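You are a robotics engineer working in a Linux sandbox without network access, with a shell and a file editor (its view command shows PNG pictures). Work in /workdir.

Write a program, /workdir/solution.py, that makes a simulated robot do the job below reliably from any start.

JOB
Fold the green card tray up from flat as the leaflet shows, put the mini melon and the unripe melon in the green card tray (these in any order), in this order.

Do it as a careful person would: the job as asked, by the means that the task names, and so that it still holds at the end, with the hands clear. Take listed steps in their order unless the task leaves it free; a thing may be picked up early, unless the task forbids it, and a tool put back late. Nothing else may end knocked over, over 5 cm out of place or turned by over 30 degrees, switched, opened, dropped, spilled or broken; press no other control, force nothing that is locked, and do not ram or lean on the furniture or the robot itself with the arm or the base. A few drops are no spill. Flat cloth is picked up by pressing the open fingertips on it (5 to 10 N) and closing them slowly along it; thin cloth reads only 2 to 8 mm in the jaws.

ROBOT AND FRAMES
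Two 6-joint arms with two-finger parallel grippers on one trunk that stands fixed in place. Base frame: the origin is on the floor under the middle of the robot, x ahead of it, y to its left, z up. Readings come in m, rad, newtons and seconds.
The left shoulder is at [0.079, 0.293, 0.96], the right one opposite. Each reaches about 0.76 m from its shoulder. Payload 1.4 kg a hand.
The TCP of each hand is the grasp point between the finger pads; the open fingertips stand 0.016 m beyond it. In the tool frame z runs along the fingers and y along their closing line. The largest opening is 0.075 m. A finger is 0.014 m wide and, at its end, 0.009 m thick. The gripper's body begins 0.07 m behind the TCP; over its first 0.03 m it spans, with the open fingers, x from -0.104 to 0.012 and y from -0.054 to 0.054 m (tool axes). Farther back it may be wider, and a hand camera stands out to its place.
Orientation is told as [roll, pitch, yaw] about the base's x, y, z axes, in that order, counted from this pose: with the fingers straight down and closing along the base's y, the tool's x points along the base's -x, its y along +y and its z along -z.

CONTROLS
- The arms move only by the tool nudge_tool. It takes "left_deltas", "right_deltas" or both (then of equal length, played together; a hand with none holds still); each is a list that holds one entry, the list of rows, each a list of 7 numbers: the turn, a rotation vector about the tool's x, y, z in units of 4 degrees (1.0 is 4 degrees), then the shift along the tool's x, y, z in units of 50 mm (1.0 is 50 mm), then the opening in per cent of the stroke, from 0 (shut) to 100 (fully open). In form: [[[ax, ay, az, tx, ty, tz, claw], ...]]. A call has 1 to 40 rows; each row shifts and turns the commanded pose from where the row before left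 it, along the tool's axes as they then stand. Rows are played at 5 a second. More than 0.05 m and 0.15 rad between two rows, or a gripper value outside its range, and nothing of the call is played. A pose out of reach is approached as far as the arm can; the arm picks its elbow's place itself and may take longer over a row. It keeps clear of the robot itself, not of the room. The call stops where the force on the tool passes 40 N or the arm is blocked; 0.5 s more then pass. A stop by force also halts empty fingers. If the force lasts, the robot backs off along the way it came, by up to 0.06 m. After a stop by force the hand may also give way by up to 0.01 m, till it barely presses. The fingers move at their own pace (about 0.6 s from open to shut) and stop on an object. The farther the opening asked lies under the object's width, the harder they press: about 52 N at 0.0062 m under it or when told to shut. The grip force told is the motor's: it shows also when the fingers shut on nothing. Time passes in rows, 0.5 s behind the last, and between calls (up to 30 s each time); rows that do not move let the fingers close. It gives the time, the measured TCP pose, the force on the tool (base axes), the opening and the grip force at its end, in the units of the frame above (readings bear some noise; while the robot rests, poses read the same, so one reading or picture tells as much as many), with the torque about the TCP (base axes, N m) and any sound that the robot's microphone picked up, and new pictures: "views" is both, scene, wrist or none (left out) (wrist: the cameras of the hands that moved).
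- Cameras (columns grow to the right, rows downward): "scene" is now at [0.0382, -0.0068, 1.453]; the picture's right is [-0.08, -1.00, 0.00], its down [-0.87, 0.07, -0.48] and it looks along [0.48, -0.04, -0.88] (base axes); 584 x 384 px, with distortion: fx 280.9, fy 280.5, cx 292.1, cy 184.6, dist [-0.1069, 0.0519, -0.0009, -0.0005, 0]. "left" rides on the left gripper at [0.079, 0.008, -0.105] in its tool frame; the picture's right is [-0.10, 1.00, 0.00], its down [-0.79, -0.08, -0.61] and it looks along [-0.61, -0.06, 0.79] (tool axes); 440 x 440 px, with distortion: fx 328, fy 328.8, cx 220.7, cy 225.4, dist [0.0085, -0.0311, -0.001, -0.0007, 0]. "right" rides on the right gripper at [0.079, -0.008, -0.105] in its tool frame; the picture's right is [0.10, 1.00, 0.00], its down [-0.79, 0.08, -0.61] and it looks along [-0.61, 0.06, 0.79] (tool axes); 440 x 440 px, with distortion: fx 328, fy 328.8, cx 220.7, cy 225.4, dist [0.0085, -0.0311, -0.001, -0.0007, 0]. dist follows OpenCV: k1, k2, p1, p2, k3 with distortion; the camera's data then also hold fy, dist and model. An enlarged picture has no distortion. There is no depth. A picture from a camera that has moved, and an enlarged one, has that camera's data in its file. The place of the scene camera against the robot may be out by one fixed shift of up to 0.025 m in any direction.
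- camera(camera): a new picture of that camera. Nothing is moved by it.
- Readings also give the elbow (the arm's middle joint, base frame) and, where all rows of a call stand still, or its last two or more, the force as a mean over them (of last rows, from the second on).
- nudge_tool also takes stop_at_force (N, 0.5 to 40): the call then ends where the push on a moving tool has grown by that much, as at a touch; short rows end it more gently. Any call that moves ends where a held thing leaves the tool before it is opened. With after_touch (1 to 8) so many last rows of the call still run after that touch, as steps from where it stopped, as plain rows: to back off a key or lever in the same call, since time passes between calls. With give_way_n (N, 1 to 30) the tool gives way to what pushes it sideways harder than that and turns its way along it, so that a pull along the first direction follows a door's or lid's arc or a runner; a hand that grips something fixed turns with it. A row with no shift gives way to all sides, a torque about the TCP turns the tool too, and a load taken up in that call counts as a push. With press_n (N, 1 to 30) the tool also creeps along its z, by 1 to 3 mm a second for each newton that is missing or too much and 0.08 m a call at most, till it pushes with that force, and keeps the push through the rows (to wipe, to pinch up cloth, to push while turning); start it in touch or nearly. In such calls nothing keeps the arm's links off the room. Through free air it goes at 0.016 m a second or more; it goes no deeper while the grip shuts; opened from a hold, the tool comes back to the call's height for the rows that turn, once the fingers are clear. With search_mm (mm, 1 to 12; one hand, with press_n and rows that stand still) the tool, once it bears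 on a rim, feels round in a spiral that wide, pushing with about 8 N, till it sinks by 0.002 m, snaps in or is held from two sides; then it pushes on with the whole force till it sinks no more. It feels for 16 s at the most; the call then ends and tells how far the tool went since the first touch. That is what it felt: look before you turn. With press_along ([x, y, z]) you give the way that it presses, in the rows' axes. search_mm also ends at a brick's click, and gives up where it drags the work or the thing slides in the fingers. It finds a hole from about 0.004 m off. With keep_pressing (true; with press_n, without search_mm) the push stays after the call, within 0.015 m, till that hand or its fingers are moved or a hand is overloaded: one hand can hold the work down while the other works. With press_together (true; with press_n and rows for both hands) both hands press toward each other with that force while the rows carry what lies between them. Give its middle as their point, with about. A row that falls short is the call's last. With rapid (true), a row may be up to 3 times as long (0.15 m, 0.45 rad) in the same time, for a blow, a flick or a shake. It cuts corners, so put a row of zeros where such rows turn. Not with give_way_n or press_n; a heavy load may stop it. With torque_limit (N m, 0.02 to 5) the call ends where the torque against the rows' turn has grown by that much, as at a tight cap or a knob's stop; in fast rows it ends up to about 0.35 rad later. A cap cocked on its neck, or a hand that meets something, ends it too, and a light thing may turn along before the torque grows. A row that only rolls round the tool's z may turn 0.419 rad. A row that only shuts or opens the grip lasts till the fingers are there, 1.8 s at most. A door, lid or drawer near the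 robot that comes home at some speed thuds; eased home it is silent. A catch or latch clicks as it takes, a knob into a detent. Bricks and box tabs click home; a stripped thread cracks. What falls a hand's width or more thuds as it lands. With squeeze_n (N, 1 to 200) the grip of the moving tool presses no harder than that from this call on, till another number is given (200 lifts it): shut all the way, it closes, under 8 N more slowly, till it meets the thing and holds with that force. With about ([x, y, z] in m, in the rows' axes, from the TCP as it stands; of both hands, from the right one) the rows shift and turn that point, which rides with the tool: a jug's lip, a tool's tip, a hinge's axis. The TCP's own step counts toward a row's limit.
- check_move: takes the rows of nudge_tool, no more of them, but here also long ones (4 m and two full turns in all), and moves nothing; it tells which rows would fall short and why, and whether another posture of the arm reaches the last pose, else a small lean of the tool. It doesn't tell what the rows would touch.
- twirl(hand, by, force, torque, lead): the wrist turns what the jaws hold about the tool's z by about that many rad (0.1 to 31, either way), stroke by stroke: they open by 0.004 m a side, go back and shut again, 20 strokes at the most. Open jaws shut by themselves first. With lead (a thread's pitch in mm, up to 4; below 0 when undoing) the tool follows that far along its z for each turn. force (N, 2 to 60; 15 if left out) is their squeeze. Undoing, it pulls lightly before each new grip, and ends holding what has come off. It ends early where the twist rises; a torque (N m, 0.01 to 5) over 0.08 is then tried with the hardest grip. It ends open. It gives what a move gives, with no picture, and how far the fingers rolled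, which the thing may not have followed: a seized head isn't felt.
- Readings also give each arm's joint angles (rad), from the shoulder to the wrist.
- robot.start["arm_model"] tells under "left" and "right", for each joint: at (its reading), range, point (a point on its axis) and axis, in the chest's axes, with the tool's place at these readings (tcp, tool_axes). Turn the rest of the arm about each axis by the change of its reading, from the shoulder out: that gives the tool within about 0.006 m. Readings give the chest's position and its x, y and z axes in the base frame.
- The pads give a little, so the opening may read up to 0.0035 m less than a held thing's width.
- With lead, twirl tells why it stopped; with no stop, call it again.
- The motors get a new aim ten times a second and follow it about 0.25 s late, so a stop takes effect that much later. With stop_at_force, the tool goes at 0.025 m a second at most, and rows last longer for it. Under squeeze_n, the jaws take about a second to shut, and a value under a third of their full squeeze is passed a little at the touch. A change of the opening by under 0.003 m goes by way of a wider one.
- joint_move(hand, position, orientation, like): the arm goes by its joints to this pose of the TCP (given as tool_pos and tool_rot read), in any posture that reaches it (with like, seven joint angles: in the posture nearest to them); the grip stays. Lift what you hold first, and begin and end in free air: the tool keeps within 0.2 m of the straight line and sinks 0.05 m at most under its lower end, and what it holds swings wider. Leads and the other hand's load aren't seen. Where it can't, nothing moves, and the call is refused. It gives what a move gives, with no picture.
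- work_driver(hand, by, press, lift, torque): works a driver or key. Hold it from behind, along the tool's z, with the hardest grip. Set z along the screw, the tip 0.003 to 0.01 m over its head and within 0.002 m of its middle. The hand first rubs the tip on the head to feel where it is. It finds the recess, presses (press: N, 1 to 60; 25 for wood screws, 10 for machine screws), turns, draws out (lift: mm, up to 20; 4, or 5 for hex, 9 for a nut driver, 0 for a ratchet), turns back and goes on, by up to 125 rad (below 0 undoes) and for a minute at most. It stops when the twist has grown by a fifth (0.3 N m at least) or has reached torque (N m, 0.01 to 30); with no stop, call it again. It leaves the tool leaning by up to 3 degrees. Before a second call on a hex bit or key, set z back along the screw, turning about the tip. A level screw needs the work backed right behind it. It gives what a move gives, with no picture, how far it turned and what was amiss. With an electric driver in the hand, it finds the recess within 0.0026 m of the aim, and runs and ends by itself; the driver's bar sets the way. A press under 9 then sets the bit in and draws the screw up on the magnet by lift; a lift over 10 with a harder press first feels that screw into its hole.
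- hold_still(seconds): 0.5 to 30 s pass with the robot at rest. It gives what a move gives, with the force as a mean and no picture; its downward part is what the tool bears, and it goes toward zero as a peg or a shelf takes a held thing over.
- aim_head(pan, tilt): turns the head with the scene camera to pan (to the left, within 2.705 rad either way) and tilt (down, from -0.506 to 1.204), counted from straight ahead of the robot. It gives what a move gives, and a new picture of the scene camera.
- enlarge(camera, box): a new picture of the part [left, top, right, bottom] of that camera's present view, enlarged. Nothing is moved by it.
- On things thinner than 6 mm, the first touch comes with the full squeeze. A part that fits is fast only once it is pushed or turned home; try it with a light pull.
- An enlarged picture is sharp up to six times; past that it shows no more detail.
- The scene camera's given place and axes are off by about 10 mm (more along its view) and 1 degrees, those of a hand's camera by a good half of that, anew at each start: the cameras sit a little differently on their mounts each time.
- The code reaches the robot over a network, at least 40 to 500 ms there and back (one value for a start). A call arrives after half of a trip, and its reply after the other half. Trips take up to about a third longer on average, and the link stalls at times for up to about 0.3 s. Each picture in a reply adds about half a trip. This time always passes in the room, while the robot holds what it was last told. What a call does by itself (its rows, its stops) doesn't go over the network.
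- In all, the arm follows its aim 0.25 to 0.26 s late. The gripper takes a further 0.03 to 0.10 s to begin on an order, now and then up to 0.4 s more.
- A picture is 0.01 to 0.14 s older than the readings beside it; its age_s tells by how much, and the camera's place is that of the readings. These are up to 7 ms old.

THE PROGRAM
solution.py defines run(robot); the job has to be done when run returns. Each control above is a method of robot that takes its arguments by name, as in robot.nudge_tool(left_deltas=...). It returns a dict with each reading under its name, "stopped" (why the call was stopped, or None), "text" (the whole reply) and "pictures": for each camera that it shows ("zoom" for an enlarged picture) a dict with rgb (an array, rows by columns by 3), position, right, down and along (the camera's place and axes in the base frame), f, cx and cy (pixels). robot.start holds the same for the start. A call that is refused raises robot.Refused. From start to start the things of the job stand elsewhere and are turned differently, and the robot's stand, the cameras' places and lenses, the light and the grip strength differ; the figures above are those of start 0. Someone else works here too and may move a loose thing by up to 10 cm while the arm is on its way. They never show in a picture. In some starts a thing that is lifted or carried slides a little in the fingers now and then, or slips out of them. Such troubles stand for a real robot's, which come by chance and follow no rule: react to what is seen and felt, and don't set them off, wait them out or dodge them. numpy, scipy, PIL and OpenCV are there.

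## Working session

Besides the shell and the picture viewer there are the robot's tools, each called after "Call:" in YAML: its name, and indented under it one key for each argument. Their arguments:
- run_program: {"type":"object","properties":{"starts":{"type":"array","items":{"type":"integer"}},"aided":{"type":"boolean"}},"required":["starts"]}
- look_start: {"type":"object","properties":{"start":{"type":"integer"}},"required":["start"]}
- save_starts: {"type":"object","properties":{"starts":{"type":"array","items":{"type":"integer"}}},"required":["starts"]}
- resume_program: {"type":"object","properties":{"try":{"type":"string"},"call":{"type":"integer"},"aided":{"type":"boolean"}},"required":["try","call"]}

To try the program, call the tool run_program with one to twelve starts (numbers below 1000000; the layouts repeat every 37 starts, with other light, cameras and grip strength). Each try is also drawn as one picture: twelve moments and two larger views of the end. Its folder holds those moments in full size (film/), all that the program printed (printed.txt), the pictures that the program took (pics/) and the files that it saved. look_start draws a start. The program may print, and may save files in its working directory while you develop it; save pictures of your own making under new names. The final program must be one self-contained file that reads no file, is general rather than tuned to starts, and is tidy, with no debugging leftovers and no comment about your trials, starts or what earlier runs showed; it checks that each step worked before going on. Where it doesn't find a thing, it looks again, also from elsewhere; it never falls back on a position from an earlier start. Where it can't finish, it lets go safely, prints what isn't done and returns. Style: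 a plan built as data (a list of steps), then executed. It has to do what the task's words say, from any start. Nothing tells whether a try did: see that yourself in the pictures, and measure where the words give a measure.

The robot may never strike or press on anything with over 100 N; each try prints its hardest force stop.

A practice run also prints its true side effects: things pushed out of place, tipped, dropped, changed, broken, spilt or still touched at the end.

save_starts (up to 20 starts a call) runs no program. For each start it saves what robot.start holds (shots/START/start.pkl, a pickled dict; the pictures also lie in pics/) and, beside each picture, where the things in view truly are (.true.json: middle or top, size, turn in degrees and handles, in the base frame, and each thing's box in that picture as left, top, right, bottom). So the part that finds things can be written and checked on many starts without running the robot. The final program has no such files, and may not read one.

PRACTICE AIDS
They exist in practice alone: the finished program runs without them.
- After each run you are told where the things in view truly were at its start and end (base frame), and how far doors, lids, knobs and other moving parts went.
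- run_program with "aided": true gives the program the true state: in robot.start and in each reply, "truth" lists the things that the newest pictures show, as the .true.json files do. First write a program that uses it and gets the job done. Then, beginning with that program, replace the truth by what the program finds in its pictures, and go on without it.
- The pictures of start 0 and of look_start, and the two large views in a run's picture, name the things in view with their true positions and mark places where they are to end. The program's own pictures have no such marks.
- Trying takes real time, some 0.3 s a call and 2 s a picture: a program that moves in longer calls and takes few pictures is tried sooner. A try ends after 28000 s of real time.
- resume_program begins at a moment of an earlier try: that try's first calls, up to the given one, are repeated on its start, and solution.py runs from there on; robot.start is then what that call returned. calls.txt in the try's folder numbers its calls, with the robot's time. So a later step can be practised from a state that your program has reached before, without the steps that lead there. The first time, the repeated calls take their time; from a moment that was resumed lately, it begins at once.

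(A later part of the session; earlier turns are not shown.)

```bash
cd /workdir && sed -n 1,330p src/f_steps.py
```

```text
# ------------------------------------------------------------------ doing the steps

DRAG_FORCE, FOLD_FORCES, RIM_FORCE = 10, (16, 24), 18
LIGHT_SQUEEZE, MELON_SQUEEZE, FULL_SQUEEZE = 14, 22, 200
TAB_SQUEEZES = [(FULL_SQUEEZE, 14, 14), (24, 12, 16), (FULL_SQUEEZE, 8, 14), (FULL_SQUEEZE, 16, 12), (34, 10, 16)]  # a pinch, then two slides
GRASP_DEPTHS = [(0, 0), (0.005, 0), (0.01, 0), (0.004, 0.008), (0.008, 0.008), (0.004, 0.015), (0.008, 0.015), (0.008, 0.022)]
CREASE_SECONDS, LOOKOUT, LAY_REACH, HOPELESS = 8, 0.15, 0.535, 7
ALL_WAYS = unit(np.array([way for way in product((-1, 0, 1), (-1, 0, 1), (0, 1)) if any(way)]))
PARKED = {arm: np.array([swing, -0.05, 1.45, 1.4, np.pi / 2, 0.0]) for arm, swing in zip(ARMS, (-0.4, 0.05))}


class Moved(StepFailed):
    """A thing is no longer where the stroke was planned for."""


def parked(arm, swing=None):
    """A pose high up and out of the way. The right arm stays in front of its shoulder: the table may end at a wall there."""
    return chain(arm, PARKED[arm] if swing is None else np.array([swing, *PARKED[arm][1:]]), FULL_OPENING)[0]


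class Job:
    """What is known of the table, and the actions of which the steps are made."""

    def __init__(self, robot):
        self.rig = Rig(robot)
        self.eyes = Eyes(self.rig)
        self.tray, self.leaflet, self.rest, self.table, self.melons = None, None, None, None, {}
        self.holder, self.hold_force, self.held, self.cornered = None, 0, None, False
        self.clicks, self.pried = Counter(), set()  # by end; the creases at whose edge a lift has been tried
        self.tried, self.spurned = [], []  # the tool's axes in this try at a step, and in the tries that went wrong

    def obstacles(self, *but):
        things = self.leaflet, self.rest, *self.melons.values()
        return [thing for thing in things if thing and not any(thing is other for other in but)]

    # ---- looking

    def sweep(self, arm, swings=(0.05, 0.4, 0.75)):
        """A hand's views of the table from high above it, and its poses for them."""
        views, poses = [], []
        for swing in swings:
            self.travel(arm, parked(arm, swing))
            views.append(self.eyes.hand(arm))
            poses.append(self.rig.pose(arm))
        self.travel(arm, parked(arm))
        return views, poses

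    def park(self, arms=ARMS):
        for arm in sorted(arms, key=lambda arm: -self.rig.pose(arm).tip[2]):
            if length(self.rig.pose(arm).p - parked(arm).p) > 0.02 and not self.holds(arm):
                self.travel(arm, parked(arm))

    def survey(self):
        """Finds the tray, the table, the leaflet, the melons and their rest."""
        for arm in ARMS:
            self.rise(arm, 0.12)
        self.park()
        for swings in ((0.05, 0.4, 0.75), (0.2, 0.55, 0.9)):
            arms, hands = zip(*((arm, view) for arm in ARMS for view in self.eyes.learn_mount(arm, *self.sweep(arm, swings))))
            if seen := self.eyes.calibrate(arms, hands):
                break
        else:
            raise StepFailed("the flat tray is not seen")
        views = [self.eyes.scene(), *seen.views[1:]]
        self.tray, self.leaflet, self.table = seen.tray, find_leaflet(views), find_table(views, seen.tray)
        if len(self.note_melons(views)) == 2:
            self.rest = Rest.under(*self.melons.values())

    def inland(self, point):
        """How far a point lies within the part of the table that is known to be there."""
        return cv2.pointPolygonTest(self.table, numbers(point[:2]), True)

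    def note_melons(self, views):
        """Notes each melon as the surest of these views shows it, and tells which were seen."""
        sights = sorted(((share / (0.005 + view.doubt[3] * length(melon.centre - view.position)), name, melon) for view in views
                         for name, (melon, share) in find_melons(view).items()), key=lambda sight: sight[0])
        seen = {name: melon for _, name, melon in sights}
        self.melons.update(seen)
        return set(seen)

    def find_melon(self, name):
        """Looks for a melon with the arms out of the way: by the scene camera, then by each hand."""
        self.melons.pop(name, None)
        self.park()
        if name not in self.note_melons([self.eyes.scene()]) and not any(name in self.note_melons(self.sweep(arm)[0]) for arm in ARMS):
            raise StepFailed(f"the {name} is not seen")

    def inspect(self):
        """Looks the tray over with both hands off it."""
        self.let_go()
        self.park()
        self.look(ARMS, self.tray.loose_creases())

    def look(self, arms, creases=(), search=False, twice=False):
        """Brings the tray up to date; gives how far these hands truly are from where they read."""
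        seen = self.eyes.sight(self.tray, arms, creases, search, twice)
        if seen.share < 0.4:
            raise StepFailed("the tray is not seen clearly")
        self.tray = seen.tray
        return [view.error[:3] for view in seen.views[1:]]

    def lookout(self, arm, pose):
        """The pose above this one from which the hand's camera sees the most, as far as the other arm leaves room."""
        way = raised(arm, joints_for(arm, pose), TABLE + LOOKOUT)
        clear = [*(self.room_at(arm, np.array(way), FULL_OPENING)[2:] > 0.012), False]
        return chain(arm, way[min(1 + clear.index(False), len(way) - 1)], FULL_OPENING)[0]

    def line_up(self, posture, stroke_of):
        """Looks at the tray from above a stroke, and fits the posture to where the hand sees it."""
        arm, planned = posture.arm, self.tray
        lookout = self.lookout(arm, posture.pose(0))
        if self.held:
            self.travel(arm, lookout.opened(0.0), 0.13)
        else:
            self.travel(arm, lookout)
        error, = self.look([arm])
        if self.tray.distance_to(planned) > 0.02 or np.abs(self.tray.numbers() - planned.numbers())[3:].max() > 0.25:
            raise Moved("the tray is not as it was")
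        if not self.held:
            self.rig.move(arm, [lookout.opened(float(posture.pose(0).opening))] * 2)
        return replace(posture, shift=posture.shift - error, path=stroke_of(self.tray).path)

    def look_back(self, arm, creases=(), search=False):
        """Looks at the tray from above the place where a hand has just worked."""
        self.travel(arm, self.lookout(arm, self.rig.pose(arm)).opened(self.rig.told[arm].opening))
        self.look([arm], creases, search)

    # ---- getting about

    def room_at(self, arm, q, opening):
        """An arm's least gap, at each of these joint angles, to the other arm and the things that stand about."""
        balls = arm_balls(arm, q, opening)
        return np.minimum(gap_between(balls, self.rig.balls(OTHER[arm])) - 0.022, room_in_scene(balls, self.obstacles()))

    def room_over_tray(self, arm, q, opening):
        return self.tray.room_for(arm_balls(arm, q, opening)).min(-1) - 0.01 if self.tray else np.ones(q.shape[:-1])

    def way_out(self, arm, q, opening):
        """Joint angles on the way from a tight spot into free air, each step the one that gains the most room."""
        way, best = [q], -np.inf
        while len(way) < 14:
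            options = joints_for(arm, chain(arm, way[-1])[0].shifted(0.015 * ALL_WAYS))
            options = np.vstack([options, way[-1] + 0.04 * np.eye(6)[:3], way[-1] - 0.04 * np.eye(6)[:3]])
            options = options[joint_room(options) >= min(joint_room(q), 0.03)]
            merit = sum(-np.exp(-room(arm, options, opening) / 0.01) for room in (self.room_at, self.room_over_tray))
            if not len(options) or merit.max() <= best or best > -0.003:
                break
            way.append(options[merit.argmax()])
            best = merit.max()
        return way

    def travel(self, arm, goal, least_height=0.0):
        """Brings a hand through free air to a pose, by the first of several ways that keeps clear of everything."""
        rig = self.rig
        rig.resettle(arm)
        start, best, most = rig.told[arm], None, -np.inf
        opening = max(rig.pose(arm).opening, goal.opening)
        ends = rig.joints(arm), joints_for(arm, goal)
        if joint_room(ends[1]) < -0.02:
            raise StepFailed(f"a pose is out of the {arm} arm's reach")
        if self.leaflet and self.leaflet.room_for(arm_balls(arm, ends[1], goal.opening)).min() < 0:
            raise StepFailed(f"the leaflet is in the {arm} hand's way")
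        enough = min(0.015, *self.room_at(arm, np.array(ends), opening) - 0.002)
        for tight, share, height in product((False, True), (0, 0.5, 1), (least_height, 0.16, 0.23, 0.3)):
            if not share and height == least_height:
                exits = [self.way_out(arm, q, opening) if tight else [q] for q in ends]
            out, back = (way[:-1] + raised(arm, way[-1], TABLE + height) for way in exits)
            middle = (out[-1] + back[-1]) / 2
            across = [out[-1], *([middle + share * (PARKED[arm] - middle)] if share else []), back[-1]]
            way = joint_way([*out[:-1], *across, *back[-2::-1]])
            room = min(self.room_at(arm, way, opening).min(), self.room_over_tray(arm, joint_way(across), opening).min())
            if room > most:
                best, most = way, room
            if room >= enough:
                break
        if most < min(enough, 0.002):
            self.note(f"NOWAY {most:.3f} {enough:.3f} {self.room_at(arm, np.array(ends), opening)} {np.round(ends, 2).tolist()} {rig.joints(OTHER[arm]).round(2)}", arm)
            raise StepFailed(f"the {arm} arm has no clear way")
        openings = np.linspace(start.opening, goal.opening, len(best))
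        rig.move(arm, [chain(arm, q, opening)[0] for q, opening in zip(best[1:-1], openings[1:])] + [goal])
        if rig.astray(arm) and length(rig.pose(arm).p - goal.p) < 0.04:
            rig.resettle(arm)
            rig.move(arm, [goal])
        if not rig.arrives(arm, goal, 0.015):
            raise StepFailed(f"the {arm} hand did not get where it was sent")

    def descend(self, arm, goal):
        """From a lookout, straight down to a pose."""
        way = raised(arm, joints_for(arm, goal), self.rig.told[arm].tip[2] - 0.03)
        if joint_room(way[0]) < -0.02:
            raise StepFailed(f"a pose is out of the {arm} arm's reach")
        self.rig.move(arm, [chain(arm, q, goal.opening)[0] for q in way[::-1]])
        if not self.rig.arrives(arm, goal, 0.012):
            raise StepFailed(f"the {arm} hand did not get down to its place")

    def rise(self, arm, by):
        """Straight up, as far as the other arm leaves room."""
        pose, opening = self.rig.pose(arm), self.rig.told[arm].opening
        way = np.array(raised(arm, self.rig.joints(arm), pose.tip[2] + by))
        gaps = gap_between(arm_balls(arm, way, opening), self.rig.balls(OTHER[arm]))
        count = [*(gaps[1:] > min(gaps[0], ARM_GAP - 0.01)), False].index(False)
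        self.rig.move(arm, [chain(arm, q, opening)[0] for q in way[1:count + 1]], step=0.02)

    def make_way(self, arm, poses, gap=0.1):
        """Takes the other arm off if it is near one of these poses of a hand, or the way up from them."""
        other = OTHER[arm]
        way = np.array([q for pose in poses for q in raised(arm, joints_for(arm, pose), TABLE + LOOKOUT)])
        if gap_between(arm_balls(arm, way, FULL_OPENING), self.rig.balls(other)).min() < gap:
            self.park([other])

    def let_go(self):
        if arm := self.holder:
            self.make_way(arm, [self.rig.pose(arm)], 0.07)
            self.holder = None
            self.rise(arm, 0.09)

    def back_off(self):
        """After trouble: frees both hands, the upper one first, and takes them out of the way, but for one with a melon."""
        rig, self.holder = self.rig, None
        arms = sorted(ARMS, key=lambda arm: -rig.pose(arm).tip[2])
        for arm in arms:
            pose = rig.pose(arm)
            rig.told[arm] = pose.opened(0.0 if self.holds(arm) else min(pose.opening + 0.015 * (pose.opening > 0.001), FULL_OPENING))
            rig.unsure.add(arm)
            with suppress(StepFailed):
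                rig.move(arm, [rig.told[arm]] * 2)
                self.rise(arm, TABLE + 0.12 - pose.tip[2])
        for arm in arms * 2:
            with suppress(StepFailed):
                self.park([arm])

    # ---- a place at which the arms can work

    def effort(self, steps, tray, limit=np.inf):
        """The cost of doing the steps in turn, beginning with this tray, the first counting most; it gives up above the limit."""
        total = 0.0
        for number, step in enumerate(steps):
            stroke = step.stroke(tray)
            rising = tray.folded({crease: max(tray.angles[crease], np.radians(50)) for crease in step.result if crease[0] == "wall"})
            barred = catches(rising) or step.swings and not self.may_stand(step.after(tray), tray)
            cost = HOPELESS if barred else min(plan_hold(step.hold(tray, stroke.trays), stroke, self.obstacles())[0], HOPELESS)
            total += cost ** 2 / (1 + number)
            if total > limit:
                break
            tray = tray if barred and step.swings else step.after(tray)
        return total

    def may_stand(self, goal, start=None):
        """Whether the middle of the floor lies where there is surely table, and the card keeps clear of all things on its way there."""
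        if any(self.inland(goal.at(end * 0.1, side * 0.03)) < 0 for end, side in product(SIDES, SIDES)) or catches(goal):
            return False
        rim = self.tray.local(MODEL.place(MODEL.frames(self.tray), slice(None, None, 5))[0])
        places = [(start or self.tray).toward(goal, share) for share in np.linspace(0, 1, 6)]
        rims = np.pad([place.at(0, 0) + rim @ turn(UP * place.yaw).T for place in places], ((0, 0), (0, 0), (0, 1)))
        rooms = ((thing.room_for(rims).min(1), self.spacing(thing)) for thing in self.obstacles())
        return all(room.min() >= min(room[0], spacing) - 0.003 for room, spacing in rooms)

    def spacing(self, thing):
        """The gap that the card keeps from a thing. A cornered blank may come close, and nudge the leaflet a little."""
        if self.cornered and not self.handles():
            return -0.036 if thing is self.leaflet else 0.004
        return 0.022

    def handles(self):
        return [side for side in SIDES if self.tray.degrees("wall", side) > 70]

    def places_around(self, spins=(0,), fineness=1):
        grid = np.arange(-0.18, 0.19, 0.03) / fineness
        return [self.tray.shifted((x, y), np.radians(spin) / fineness) for x, y, spin in product(grid, grid, spins)]

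    def better_place(self, steps):
        """If the arms cannot do the first of these steps well where the tray is, a better place for all of them.
        If they cannot do it at all, and no place is found, the search is made finer."""
        tray, goal = self.tray, None
        if (first := self.effort(steps[:1], tray)) < 2.7 ** 2:
            return None
        least = self.effort(steps, tray) - 3
        handy = PLACE_FOR_ENDS if len(self.handles()) == 2 else PLACE_FOR_WALLS
        for fineness in (1, 2.5):
            places = sorted(self.places_around(range(-70, 71, 10) if self.handles() else [0], fineness),
                            key=lambda place: place.distance_to(handy) + 0.5 * place.distance_to(tray))
            better = (place for place in islice(filter(self.may_stand, places), 120) if self.effort(steps[:1], place) < first - 1)
            for place in islice(better, 20):
                toll = 20 * place.distance_to(tray)
                if (effort := self.effort(steps, place, least - toll) + toll) < least:
                    least, goal = effort, place
            if goal or first < HOPELESS ** 2:
                break
        return goal

    def make_room(self, steps):
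        """Slides the tray to a better place, if need be. A flat blank for which there is none is noted as cornered."""
        if goal := self.better_place(steps):
            for tolerance in (0, 0.02, 0.03, 0.04):
                if self.tray.distance_to(goal) > tolerance:
                    self.drag(goal)
        if steps[0].needed and not self.handles() and not self.cornered and self.effort(steps[:1], self.tray) >= HOPELESS ** 2:
            self.cornered = True
            raise Moved("the blank has no room for this step")

    def drag(self, goal):
        """Slides the tray to a place, or as far toward it as one arm can; a flat one only without turning."""
        rig, handles = self.rig, self.handles()
        goal = goal if handles else replace(goal, yaw=self.tray.yaw)
        if self.tray.distance_to(goal) < 0.015:
            return
        self.let_go()
        for share in (1, 0.6, 0.3):
            near = self.tray.toward(goal, share)
            makers = [partial(wall_carry, goal=near, side=side) for side in handles] or [partial(floor_drag, goal=near)]
            (_, posture), maker = min(((plan_alone([(arm, maker(self.tray)) for arm in ARMS], self.obstacles()), maker) for maker in makers),
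                                      key=lambda option: option[0][0])
            if posture:
                break
        else:
            raise StepFailed("no arm can slide the tray")
        self.make_way(posture.arm, posture.ends())
        arm, posture = posture.arm, self.line_up(posture, maker)
        poses = [posture.pose(index) for index in range(len(posture.path))]
        if handles:
            self.descend(arm, poses[0])
            rig.move(arm, [poses[0].opened(0.0)] * 3, squeeze_n=LIGHT_SQUEEZE)
            rig.move(arm, [pose.opened(0.0) for pose in poses], step=0.015)
            rig.move(arm, [poses[-1]] * 2, squeeze_n=FULL_SQUEEZE)
        else:
            self.descend(arm, poses[0].shifted(UP * 0.016))
            rig.move(arm, [poses[0].shifted(-UP * 0.002)], step=0.009)
            rig.play(arm, [pose.shifted(-UP * 0.002) for pose in [poses[0]] * 4 + poses], step=0.012,
                     press_n=DRAG_FORCE, press_along=numbers(-posture.R[2]))
            rig.unsure.add(arm)
```

```bash
cd /workdir && sed -n 330,650p src/f_steps.py; cat src/g_run.py
```

```text
            rig.unsure.add(arm)
        self.rise(arm, 0.04)
        self.tray = near
        self.look_back(arm, search=True)

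    # ---- folding

    def beside_holder(self, stroke):
        """The cost of the free arm's best posture for a stroke, and that posture."""
        if not (postures := Postures(OTHER[self.holder], stroke, self.obstacles())):
            return np.inf, None
        cost, _, index = postures.best_beside(self.rig.pose(self.holder).tip[None], self.rig.balls(self.holder)[None], [0], ARM_GAP - 0.007)
        return cost, None if index is None else postures[index]

    def cost_to_stay(self, holding, stroke):
        """The cost of a stroke if the holding hand stays as it is."""
        cramped = max(holding.margin - holding.room_for(self.rig.balls(self.holder)), 0)
        return self.beside_holder(stroke)[0] + holding.toll(self.rig.pose(self.holder).R) + 100 * cramped

    def get_set(self, step):
        """Sees that one hand holds the tray down for a step, and lines the other up above its stroke."""
        rig, stroke = self.rig, step.stroke(self.tray).unlike(self.spurned)
        holding = step.hold(self.tray, stroke.trays).unlike(self.spurned)
        cost, hold = plan_hold(holding, stroke, self.obstacles())
        if not self.holder or step.swings or not self.cost_to_stay(holding, stroke) < cost + 0.6:
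            self.let_go()
            if hold is None:
                raise StepFailed("the arms cannot reach that part of the tray")
            self.tried = [hold.R]
            self.make_way(hold.arm, hold.ends())
            pose = replace(self.line_up(hold, lambda tray: step.hold(tray, [])), shift=hold.shift).pose(0)
            self.descend(hold.arm, pose.shifted(UP * 0.016))
            rig.move(hold.arm, [pose.shifted(-UP * 0.002)], step=0.009)
            self.holder, self.hold_force = hold.arm, 0
        if step.hold_force != self.hold_force:
            rig.bear_down(self.holder, step.hold_force)
            self.hold_force = step.hold_force
        _, posture = self.beside_holder(step.stroke(self.tray).unlike(self.spurned))
        if posture is None:
            raise StepFailed("the free arm finds no posture for its stroke")
        self.tried = [posture.R]
        return self.line_up(posture, step.stroke)

    def set_before(self, posture):
        """Sets the fingertips a little before the start of a stroke. One that starts near the table is fitted
        to its felt height; gives that posture, and whether the table was felt."""
        first = posture.path[0]
        start = posture.pose(0).shifted(-first.lead * 0.014)
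        if first.point[2] > TABLE + 0.005:
            self.descend(posture.arm, start)
            return posture, False
        self.descend(posture.arm, start.shifted(UP * 0.016))
        start = start.shifted(UP * (TABLE - first.point[2]))
        height = self.rig.touch_down(posture.arm, start, 0.009)
        return posture.shifted(UP * (height - start.p[2] if height else 0)), bool(height)

    def push_through(self, step, spare=0, **options):
        """Runs a step's stroke, but for so many waypoints at its end."""
        posture, _ = self.set_before(self.get_set(step))
        arm, first, start = posture.arm, posture.path[0], posture.pose(0)
        run_up = [pushing(arm, start.shifted(first.lead * 0.014 * (t - 1)), first.force * t) for t in (0.33, 0.67)]
        self.tray = step.after(self.tray)
        self.rig.move(arm, run_up + posture.aims()[:len(posture.path) - spare], **options)
        self.note("pushed", arm)
        return posture

    def withdraw(self, step, arm, way):
        """Takes the hand off the card, and looks what has become of it."""
        self.rig.move(arm, way, step=0.015)
        self.look_back(arm, step.creases(), step.swings)
        if not step.done(self):
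            self.pried.difference_update(step.result)

    def lift_edge(self, step):
        """Where no table is felt the fingertips go lower; if its edge then was in their way, the tray is slid from it."""
        posture, on_table = self.set_before(self.get_set(step))
        posture = posture if on_table else posture.shifted(-UP * 0.006)
        rig, arm, lead, start = self.rig, posture.arm, posture.path[0].lead, posture.pose(0)
        rig.move(arm, [pushing(arm, start.shifted(-lead * before), lead * push - UP * down)
                       for before, push, down in [(0.009, 1, 2), (0.004, 3, 2), (0, 5, 3), (0, 8, 3), (0, 10, 3), (0, 10, 1)]])
        beyond = lead @ (rig.pose(arm).tip - start.tip)
        self.note(f"at edge {beyond * 1e3:.0f} dz {posture.shift[2] * 1e3:.0f} {on_table}", arm)
        if beyond < 0.02:
            self.tray = step.after(self.tray)
            rig.move(arm, posture.shifted(lead * max(beyond - 0.002, 0)).aims())
            self.note("lifted", arm)
        here = Pose(rig.pose(arm).p, posture.R)
        self.pried.update(step.result)
        self.withdraw(step, arm, [here.shifted(UP * 0.004), here.shifted(UP * 0.012 - lead * 0.036)])
        if not on_table and not step.done(self):
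            places = (self.tray.shifted(lead * by) for by in (0.035, -0.03))
            if goal := next(filter(self.may_stand, places), None):
                self.drag(goal)

    def swing(self, step):
        if not self.may_stand(step.after(self.tray)):
            raise StepFailed("there is no room to turn the blank")
        posture = self.push_through(step)
        self.withdraw(step, posture.arm, [posture.pose(-1).shifted(UP * up - posture.path[-1].lead * 0.02) for up in (0.003, 0.03)])

    def fold_wall(self, step):
        """The wall is taken on until its ears bear on the flaps, and held there so that the crease takes a set.
        What the hand trails by past upright is made up; a wall that has stood before is pressed harder."""
        force, last = FOLD_FORCES[int(max(self.tray.degrees(*crease) for crease in step.result) > 60)], -SPARE_WAYPOINTS - 1
        posture = self.push_through(step, SPARE_WAYPOINTS + 5)
        rig, arm, out = self.rig, posture.arm, -posture.path[0].lead
        posture = posture.shifted(-out * np.clip((rig.pose(arm).tip - posture.pose(last - 5).tip) @ out - 0.002, 0, 0.012))
        rig.move(arm, posture.aims()[last - 4:last + 1])
        while last < -1 and rig.load(arm) < force:
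            last += 1
            rig.move(arm, [posture.aims()[last]])
        self.note(f"pushed {last}", arm)
        rig.wait(CREASE_SECONDS)
        self.withdraw(step, arm, [posture.pose(last).shifted(UP * up + out * off) for up, off in ((0.015, 0.012), (0.035, 0.035), (0.06, 0.05))])

    def half_fold_wall(self, step):
        posture = self.push_through(step)
        out = -posture.path[0].lead
        self.withdraw(step, posture.arm, [posture.pose(-1).shifted(UP * up + out * off) for up, off in ((0.012, 0.012), (0.035, 0.035))])

    def turn_ear(self, step):
        posture = self.push_through(step)
        self.rig.wait(CREASE_SECONDS)
        inward = posture.path[-1].lead
        self.withdraw(step, posture.arm, [posture.pose(index) for index in range(len(posture.path) - 1, -1, -2) if posture.path[index].lead @ inward > 0])

    def nudge(self, step):
        posture = self.push_through(step)
        self.withdraw(step, posture.arm, [posture.pose(0).shifted(-posture.path[0].lead * 0.012)])

    def raise_flap(self, step):
        posture = self.push_through(step)
        self.rig.wait(CREASE_SECONDS)
        out = -posture.path[0].lead
        self.withdraw(step, posture.arm, [posture.pose(-1).shifted(UP * up + out * off) for up, off in ((0.01, 0.04), (0.035, 0.06))])

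    def roll_flap(self, step):
        """Rolls the inner wall down. Then the holding hand lets go, so that the tray can settle between the jaws."""
        rig, out = self.rig, self.tray.way(step.end, 0)
        afresh = self.tray.degrees("inner", step.end) < ROLLED_BEFORE
        posture = self.push_through(step, squeeze_n=FULL_SQUEEZE if afresh else LIGHT_SQUEEZE)
        arm, last, holder, self.holder = posture.arm, posture.pose(-1), self.holder, None
        rig.play(holder, [rig.told[holder].shifted(UP * 0.02)], step=0.007)
        self.seat_tabs(step.end, arm, last.shifted(out * (last.opening - 0.008) / 2).opened(0.0))
        home, here = self.clicks[step.end] > 0, rig.pose(arm).p
        clear = Pose(here, last.R, 0.035) if home else Pose(here + out * 0.008, last.R, FULL_OPENING)
        rig.move(arm, [clear] * 4, squeeze_n=FULL_SQUEEZE)
        rig.move(arm, [clear.shifted(UP * 0.07)], step=0.015)
        self.look_back(arm, () if home else step.creases())
        if self.tray.closed(step.end):
            self.press_rim(step.end, arm, Pose(np.array([*here[:2], last.p[2] + TABLE + OUTER + CARD - last.tip[2] + posture.shift[2]]), last.R))
        if self.tray.closed(step.end) and not self.clicks[step.end]:
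            self.look_back(arm, step.creases(), search=True)

    def seat_tabs(self, end, arm, shut):
        """A hard pinch lifts the tabs over the floor and brings them above their slots; a light one, slid down, draws
        them in. The slots are narrow, so this is tried with several squeezes, till the tabs click."""
        rig, before, inward = self.rig, self.rig.clicks - self.clicks[end], self.tray.way(-end, 0)
        for attempt, (pinch, *slides) in enumerate(TAB_SQUEEZES):
            if attempt:
                rig.play(arm, [Pose(rig.pose(arm).p, shut.R, 0.018)] * 3 + [shut.opened(0.018)])
            raised_a_little = shut.shifted(UP * 0.003)
            rig.play(arm, [raised_a_little.shifted(inward * 0.004 * (not attempt))] * 2 + [raised_a_little] * 3, squeeze_n=pinch)
            self.note("pinched", arm)
            for squeeze, depth in zip(slides, (0.008, 0.012)):
                rig.play(arm, [rig.told[arm]] * 3 + [shut.shifted(-UP * depth)] * 3, step=0.003, squeeze_n=squeeze)
                self.note("pressed", arm)
                self.clicks[end] = rig.clicks - before
                if self.clicks[end] >= 2:
                    return

    def press_rim(self, end, arm, rim):
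        """Presses on the top of an end wall, to drive its tabs all the way down; also a little inward, if they do not hold it yet."""
        rig, before, above = self.rig, self.rig.clicks, rim.shifted(UP * 0.024)
        force = self.tray.way(0 if self.clicks[end] else -end * 3, 0, -RIM_FORCE)
        rig.move(arm, [rig.told[arm].opened(0.0)] * 3)
        self.descend(arm, above)
        rig.play(arm, [rim, *[pushing(arm, rim, force)] * 4], step=0.006)
        self.note("pressed rim", arm)
        rig.move(arm, [above], step=0.012)
        self.rise(arm, 0.05)
        self.clicks[end] += rig.clicks - before

    # ---- the melons

    def holds(self, arm):
        """Whether a hand has a melon in its jaws."""
        if self.held and self.rig.pose(self.held.arm).opening < 0.035:
            self.held = None
        return bool(self.held) and self.held.arm == arm

    def carries(self, name):
        return any(map(self.holds, ARMS)) and self.held.name == name

    def in_tray(self, name):
        return name in self.melons and (np.abs(self.tray.local(self.melons[name].centre)) < [HALF_LENGTH - 0.02, HALF_WIDTH - 0.012, 0.055]).all()

    def from_melon_arm(self, point):
        """How far a point is from the shoulder that is nearest to the melons."""
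        spot = self.rest.at(0, 0) if self.rest else point
        return length((point - min(ARM_BASE.values(), key=lambda base: length(base - spot)))[:2])

    def bring_tray(self, _):
        """Slides the folded tray to where the arm that takes the melons reaches all of its floor."""
        places = sorted(self.places_around(), key=lambda place: max(self.from_melon_arm(place.at(0, 0)), LAY_REACH - 0.025) + 0.3 * place.distance_to(self.tray))
        self.drag(next(filter(self.may_stand, places), self.tray))

    def way_to_roll(self, name):
        """The way in which a melon that is too far for a sure grip comes nearer by rolling, but not off its rest."""
        if not (melon := self.melons.get(name)) or self.in_tray(name):
            return None
        way = min((heading(melon.yaw + side * np.pi / 2) for side in SIDES), key=lambda way: melon.shifted(way * 0.06).beyond_reach())
        gain = melon.beyond_reach() - melon.shifted(way * 0.06).beyond_reach()
        at_edge = self.rest and self.rest.bears(melon) and (self.rest.at(0, 0) - melon.centre) @ way < -0.028
        return None if at_edge or melon.beyond_reach() < -gain / 5 else way

    def look_closely(self, name, arm, within, retreat):
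        """Looks at a melon with the hand's camera, and gives how far that shifts it; if it is not about where it was, the hand goes back."""
        planned = self.melons[name]
        seen = min((melon for melon, _ in find_melons(self.eyes.hand(arm)).values()), key=lambda melon: length(melon.centre - planned.centre), default=None)
        if not seen or length(seen.centre - planned.centre) > within:
            self.rig.move(arm, [retreat], step=0.015)
            raise Moved(f"the {name} is not where it was")
        self.melons[name] = seen
        return seen.centre - planned.centre

    def plan_at(self, name, makers, arms, like=None):
        """The best of some strokes at a melon, where the hand's readings would have it; best with the tool's axes like these."""
        def choice(arm, maker):
            stroke = maker(melon.shifted(-self.eyes.hand_error(arm)), arm).unlike(self.spurned)
            return arm, stroke if like is None else stroke.tolled(lambda R: 5 * squared_turn(R, like))

        melon = self.melons[name]
        ground = Ground(melon.centre[2] - self.eyes.hand_error(arms[0])[2] - 0.031)
        return plan_alone([choice(arm, maker) for arm in arms for maker in makers], [ground, self.tray, *self.obstacles(melon, self.rest)])[1]

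    def roll_melon(self, step):
        """Rolls a far melon a little nearer; the next rail of the rest stops it."""
        rig, name = self.rig, step.melon
        self.let_go()
        self.find_melon(name)
        if (way := self.way_to_roll(name)) is None:
            return
        makers = [partial(melon_roll, way=way, over=over) for over in (0.02, 0.014, 0.008, 0.002)]
        if not (posture := self.plan_at(name, makers, ARMS)):
            raise StepFailed(f"no hand can reach over the {name}")
        arm, lookout = posture.arm, posture.pose(0)
        self.travel(arm, lookout)
        self.look_closely(name, arm, 0.05, lookout)
        posture = self.plan_at(name, makers, [arm], posture.R) or posture
        rig.move(arm, [lookout.opened(0.0)] * 3 + [posture.pose(1)], step=0.015)
        rig.move(arm, posture.aims()[1:], step=0.005)
        self.note("rolled", arm)
        rig.move(arm, [posture.pose(-1).shifted(UP * 0.03)], step=0.012)
        self.find_melon(name)

    def pick_melon(self, step):
        """Closes in on a melon in stages, looking at it anew at each."""
        rig, name = self.rig, step.melon
        self.let_go()
        self.find_melon(name)
        if self.in_tray(name):
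            return
        makers = [partial(melon_grasp, short=short, back=back) for short, back in GRASP_DEPTHS]
        if not (posture := self.plan_at(name, makers, ARMS)):
            raise StepFailed(f"no hand can reach the {name}")
        arm, self.tried = posture.arm, [posture.R]
        self.travel(arm, posture.pose(0))
        for stage in (1, 2, 3):
            self.look_closely(name, arm, 0.06 / stage, posture.pose(0))
            posture = self.plan_at(name, makers, [arm], posture.R) or posture
            lag, free = rig.told[arm].p - rig.pose(arm).p, rig.load(arm)
            rig.move(arm, [posture.pose(index).shifted(lag) for index in (stage - 1, stage)], step=0.013 - 0.003 * stage)
            self.note(f"stage {stage} lag {(lag * 1e3).round()} now {((posture.pose(stage).p - rig.pose(arm).p) @ posture.R * 1e3).round()}", arm)
        if length(posture.pose(3).p - rig.pose(arm).p) > 0.011:
            rig.move(arm, [posture.pose(1)], step=0.01)
            raise StepFailed(f"the fingers did not get round the {name}")
        if rig.load(arm) > free + 4:
            lag = lag + UP * 0.008
            rig.move(arm, [posture.pose(3).shifted(lag)])
        grip = posture.pose(-1).shifted(lag)
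        rig.move(arm, [grip], step=0.002)
        rig.move(arm, [grip.opened(0.0)] * 5, squeeze_n=MELON_SQUEEZE)
        melon = self.melons.pop(name)
        axis, offset = heading(melon.yaw) @ posture.R, (melon.centre - self.eyes.hand_error(arm) - posture.pose(-1).p) @ posture.R
        self.held = Held(name, arm, rig.pose(arm).opening, offset * [1, 0, 1], np.arctan(axis[2] / axis[0]))
        self.note("gripped", arm)
        self.rise(arm, 0.05)
        self.note("risen", arm)
        if not self.holds(arm):
            raise StepFailed(f"the {name} is not in the jaws")

    def lay_melon(self, step):
        """Sets the held melon down on the tray's floor, and looks whether it lies there."""
        rig, held, arm = self.rig, self.held, self.held.arm
        others = [melon for name, melon in self.melons.items() if self.in_tray(name)]
        makers = [partial(melon_lay, held=held, spin=spin, others=others) for spin in np.arange(18) * np.pi / 9]
        (_, posture), maker = min(((plan_alone([(arm, maker(self.tray))], self.obstacles()), maker) for maker in makers),
                                  key=lambda option: option[0][0])
        if posture is None:
            raise StepFailed("the hand cannot get into the tray")
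        self.make_way(arm, posture.ends())
        posture = self.line_up(posture, maker)
        pose = posture.pose(-1)
        self.descend(arm, pose.shifted(UP * 0.03).opened(0.0))
        height = rig.touch_down(arm, pose.opened(0.0), 0.023)
        posture = posture.shifted(UP * ((height or rig.pose(arm).p[2]) - pose.p[2]))
        self.note(f"laid {posture.shift[2] * 1e3:.0f}", arm)
        pose = posture.pose(-1)
        rig.move(arm, [pose.opened(0.0)] + [pose.opened(held.width + more) for more in (0.004, 0.008, 0.014)], squeeze_n=FULL_SQUEEZE)
        self.held = None
        rig.move(arm, [posture.pose(0)], step=0.012)
        self.look_back(arm)
        self.find_melon(held.name)


# ------------------------------------------------------------------ the plan

@dataclass(eq=False)
class Step:
    """One step: its action, the test that it is done, and for a fold its stroke, its hold and the angles it should leave.

    A step that is not needed only tidies up for the next, and is passed over when its tries are spent.
    """
    name: str
    action: Callable
    done: Callable
    stroke: Callable = None
    hold: Callable = None
    result: dict = field(default_factory=dict)
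    also_moves: tuple = ()
    swings: bool = False
    hold_force: float = 18
    end: int = 0
    melon: str = ""
    tries: int = 4
    needed: bool = True

    def creases(self):
        return (*self.result, *self.also_moves)

    def after(self, tray):
        return swung(tray) if self.swings else tray.folded({crease: np.radians(angle) for crease, angle in self.result.items()})


WALL_NAMES, END_NAMES = {-1: "near", 1: "far"}, {-1: "left", 1: "right"}


def wall_steps(side, inland):
    wall, name = ("wall", side), f"the {WALL_NAMES[side]} long wall"
    lift = Step(f"lift {name}", Job.lift_edge, lambda job: job.tray.degrees(*wall) > (8 if wall in job.pried else 36), lambda tray: edge_lift(tray, wall, inland),
                lambda tray, trays: wall_hold(tray, side, trays), {wall: 18}, hold_force=24, tries=6)
    fold = Step(f"fold {name}", Job.fold_wall, lambda job: job.tray.degrees(*wall) > 72, lambda tray: wall_fold(tray, side),
                lambda tray, trays: fold_hold(tray, side, trays), {wall: 86, ("ear", -1, side): -12, ("ear", 1, side): -12}, hold_force=24)
    return lift, [fold, replace(fold, name=f"crease {name} again", done=lambda job: job.tray.degrees(*wall) > 81, tries=2, needed=False)]


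def end_steps(end, inland):
    """The steps that turn an end's ears in, and those that close the end over them."""
    outer, inner, name = ("outer", end), ("inner", end), f"the {END_NAMES[end]} end"
    walls, ears = [("wall", side) for side in SIDES], [("ear", end, side) for side in SIDES]

    def hold(tray, trays):
        return end_hold(tray, end, trays)

    def rolled(job):
        return job.tray.closed(end)

    def lifted(job):
        start, rising, *_ = job.tray.panels()[inner]
        return rolled(job) or (start + INNER * rising)[2] > TABLE + (0.01 if outer in job.pried else 0.035)

    def ear_steps(side):
        ear, wall, ear_name = ("ear", end, side), ("wall", side), f"the {WALL_NAMES[side]} ear of {name}"
        turn_in = Step(f"turn in {ear_name}", Job.turn_ear, lambda job: rolled(job) or job.tray.degrees(*ear) > 70,
                       lambda tray: ear_turn(tray, end, side), hold, {ear: 87}, (wall,))
        return (turn_in,
                replace(turn_in, name=f"square {ear_name}", done=lambda job: rolled(job) or job.tray.degrees(*ear) > 81, tries=2, needed=False),
                Step(f"straighten the {WALL_NAMES[side]} long wall", Job.nudge, lambda job: rolled(job) or job.tray.degrees(*wall) > 84,
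                     lambda tray: wall_nudge(tray, side), hold, {wall: 86}, tries=2, needed=False))

    turn_in, square, straighten = zip(*map(ear_steps, SIDES))
    roll = Step(f"roll the inner wall of {name} over", Job.roll_flap, rolled, lambda tray: flap_roll(tray, end, inland), hold,
                {outer: 90, inner: 180}, hold_force=15, end=end)
    return [turn_in[0], square[0], turn_in[1], square[1]], [
        *turn_in, *square, *straighten,
        Step(f"lift the flap of {name}", Job.lift_edge, lifted, lambda tray: edge_lift(tray, outer, inland), hold, {outer: 6, inner: 6}, hold_force=22, tries=6),
        Step(f"raise the outer wall of {name}", Job.raise_flap, lambda job: job.tray.degrees(*outer) > 24, lambda tray: flap_raise(tray, end),
             hold, {outer: 50, inner: 10}, (*walls, *ears)),
        roll, replace(roll, name=f"seat the tabs of {name}", done=lambda job: job.clicks[end] >= 2, tries=2, needed=False)]


def melon_steps(name):
    return [Step(f"roll the {name} nearer", Job.roll_melon, lambda job: job.way_to_roll(name) is None, melon=name, needed=False),
            Step(f"pick up the {name}", Job.pick_melon, lambda job: job.in_tray(name) or job.carries(name), melon=name, tries=6),
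            Step(f"lay the {name} in the tray", Job.lay_melon, lambda job: job.in_tray(name), melon=name, tries=6)]


def make_plan(job):
    """The stages in the leaflet's order. Within a stage, the first step that is not done is the next."""
    (lift_near, fold_near), (lift_far, fold_far) = (wall_steps(side, job.inland) for side in SIDES)
    (left_ears, close_left), (right_ears, close_right) = (end_steps(end, job.inland) for end in SIDES)
    nearest_first = sorted(MELONS, key=lambda name: job.from_melon_arm(job.melons[name].centre) if name in job.melons else np.inf)
    swing = Step("turn the blank aslant", Job.swing, lambda job: abs(np.degrees(job.tray.yaw) + 90) > 20 or lift_near.done(job),
                 blank_swing, pin_hold, also_moves=(("wall", 1),), swings=True, hold_force=7, tries=3, needed=False)
    narrow = replace(fold_far[0], name="half raise the far long wall, to gain room", action=Job.half_fold_wall, stroke=lambda tray: half_fold(tray, 1),
                     done=lambda job: not job.cornered or job.tray.degrees("wall", 1) > 36, result={("wall", 1): 48}, tries=2, needed=False)
    return [("raise the long walls", [lift_far, swing, narrow, lift_near, *fold_near, *fold_far]),
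            ("turn the ears in", [replace(step, tries=2, needed=False) for step in left_ears] + right_ears),
            ("close the right end", close_right),
            ("close the left end", close_left),
            ("bring the tray within reach", [Step("slide the tray nearer", Job.bring_tray, lambda job: job.from_melon_arm(job.tray.at(0, 0)) < LAY_REACH, tries=2, needed=False)]),
            ("put the melons in the tray", [step for name in nearest_first for step in melon_steps(name)])]


def do_stage(job, steps, later):
    """Works through a stage, and backs off, looks and tries again where a step goes wrong. At its end the tray is looked over."""
    tries, spurned = Counter(), defaultdict(list)

    def pending(steps):
        return [step for step in steps if not step.done(job) and (step.needed or tries[step] < step.tries)]

    while pending(steps):
        step, *ahead = pending(steps) + pending(later) * bool(job.handles())
        if tries[step] >= step.tries:
            raise StepFailed(f"could not {step.name}")
        tries[step] += 1
        job.tried, job.spurned = [], spurned[step]
        try:
            if step.stroke:
                job.make_room([step, *(fold for fold in ahead if fold.stroke and (fold.needed or fold.swings))])
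            job.begin(step)
            step.action(job, step)
            if step.stroke and not pending(steps):
                job.inspect()
        except Moved as trouble:
            job.note(f"MOVED {trouble}", "left")
            tries[step] -= 0.75
        except StepFailed as trouble:
            print(f"Trouble in trying to {step.name}: {trouble}")
            spurned[step] += job.tried
            job.back_off()
            with suppress(StepFailed):
                job.look(ARMS, list(dict.fromkeys([*step.creases(), *job.tray.loose_creases()])), twice=True)


def run(robot):
    job, plan = JOB(robot), [("the whole job", [])]
    try:
        job.survey()
        plan = make_plan(job)
        while plan:
            do_stage(job, plan[0][1], [step for _, steps in plan[1:] for step in steps])
            plan.pop(0)
    except StepFailed as trouble:
        print(f"Stopped: {trouble}. Not done: {'; '.join(title for title, _ in plan)}.")
    job.back_off()
```

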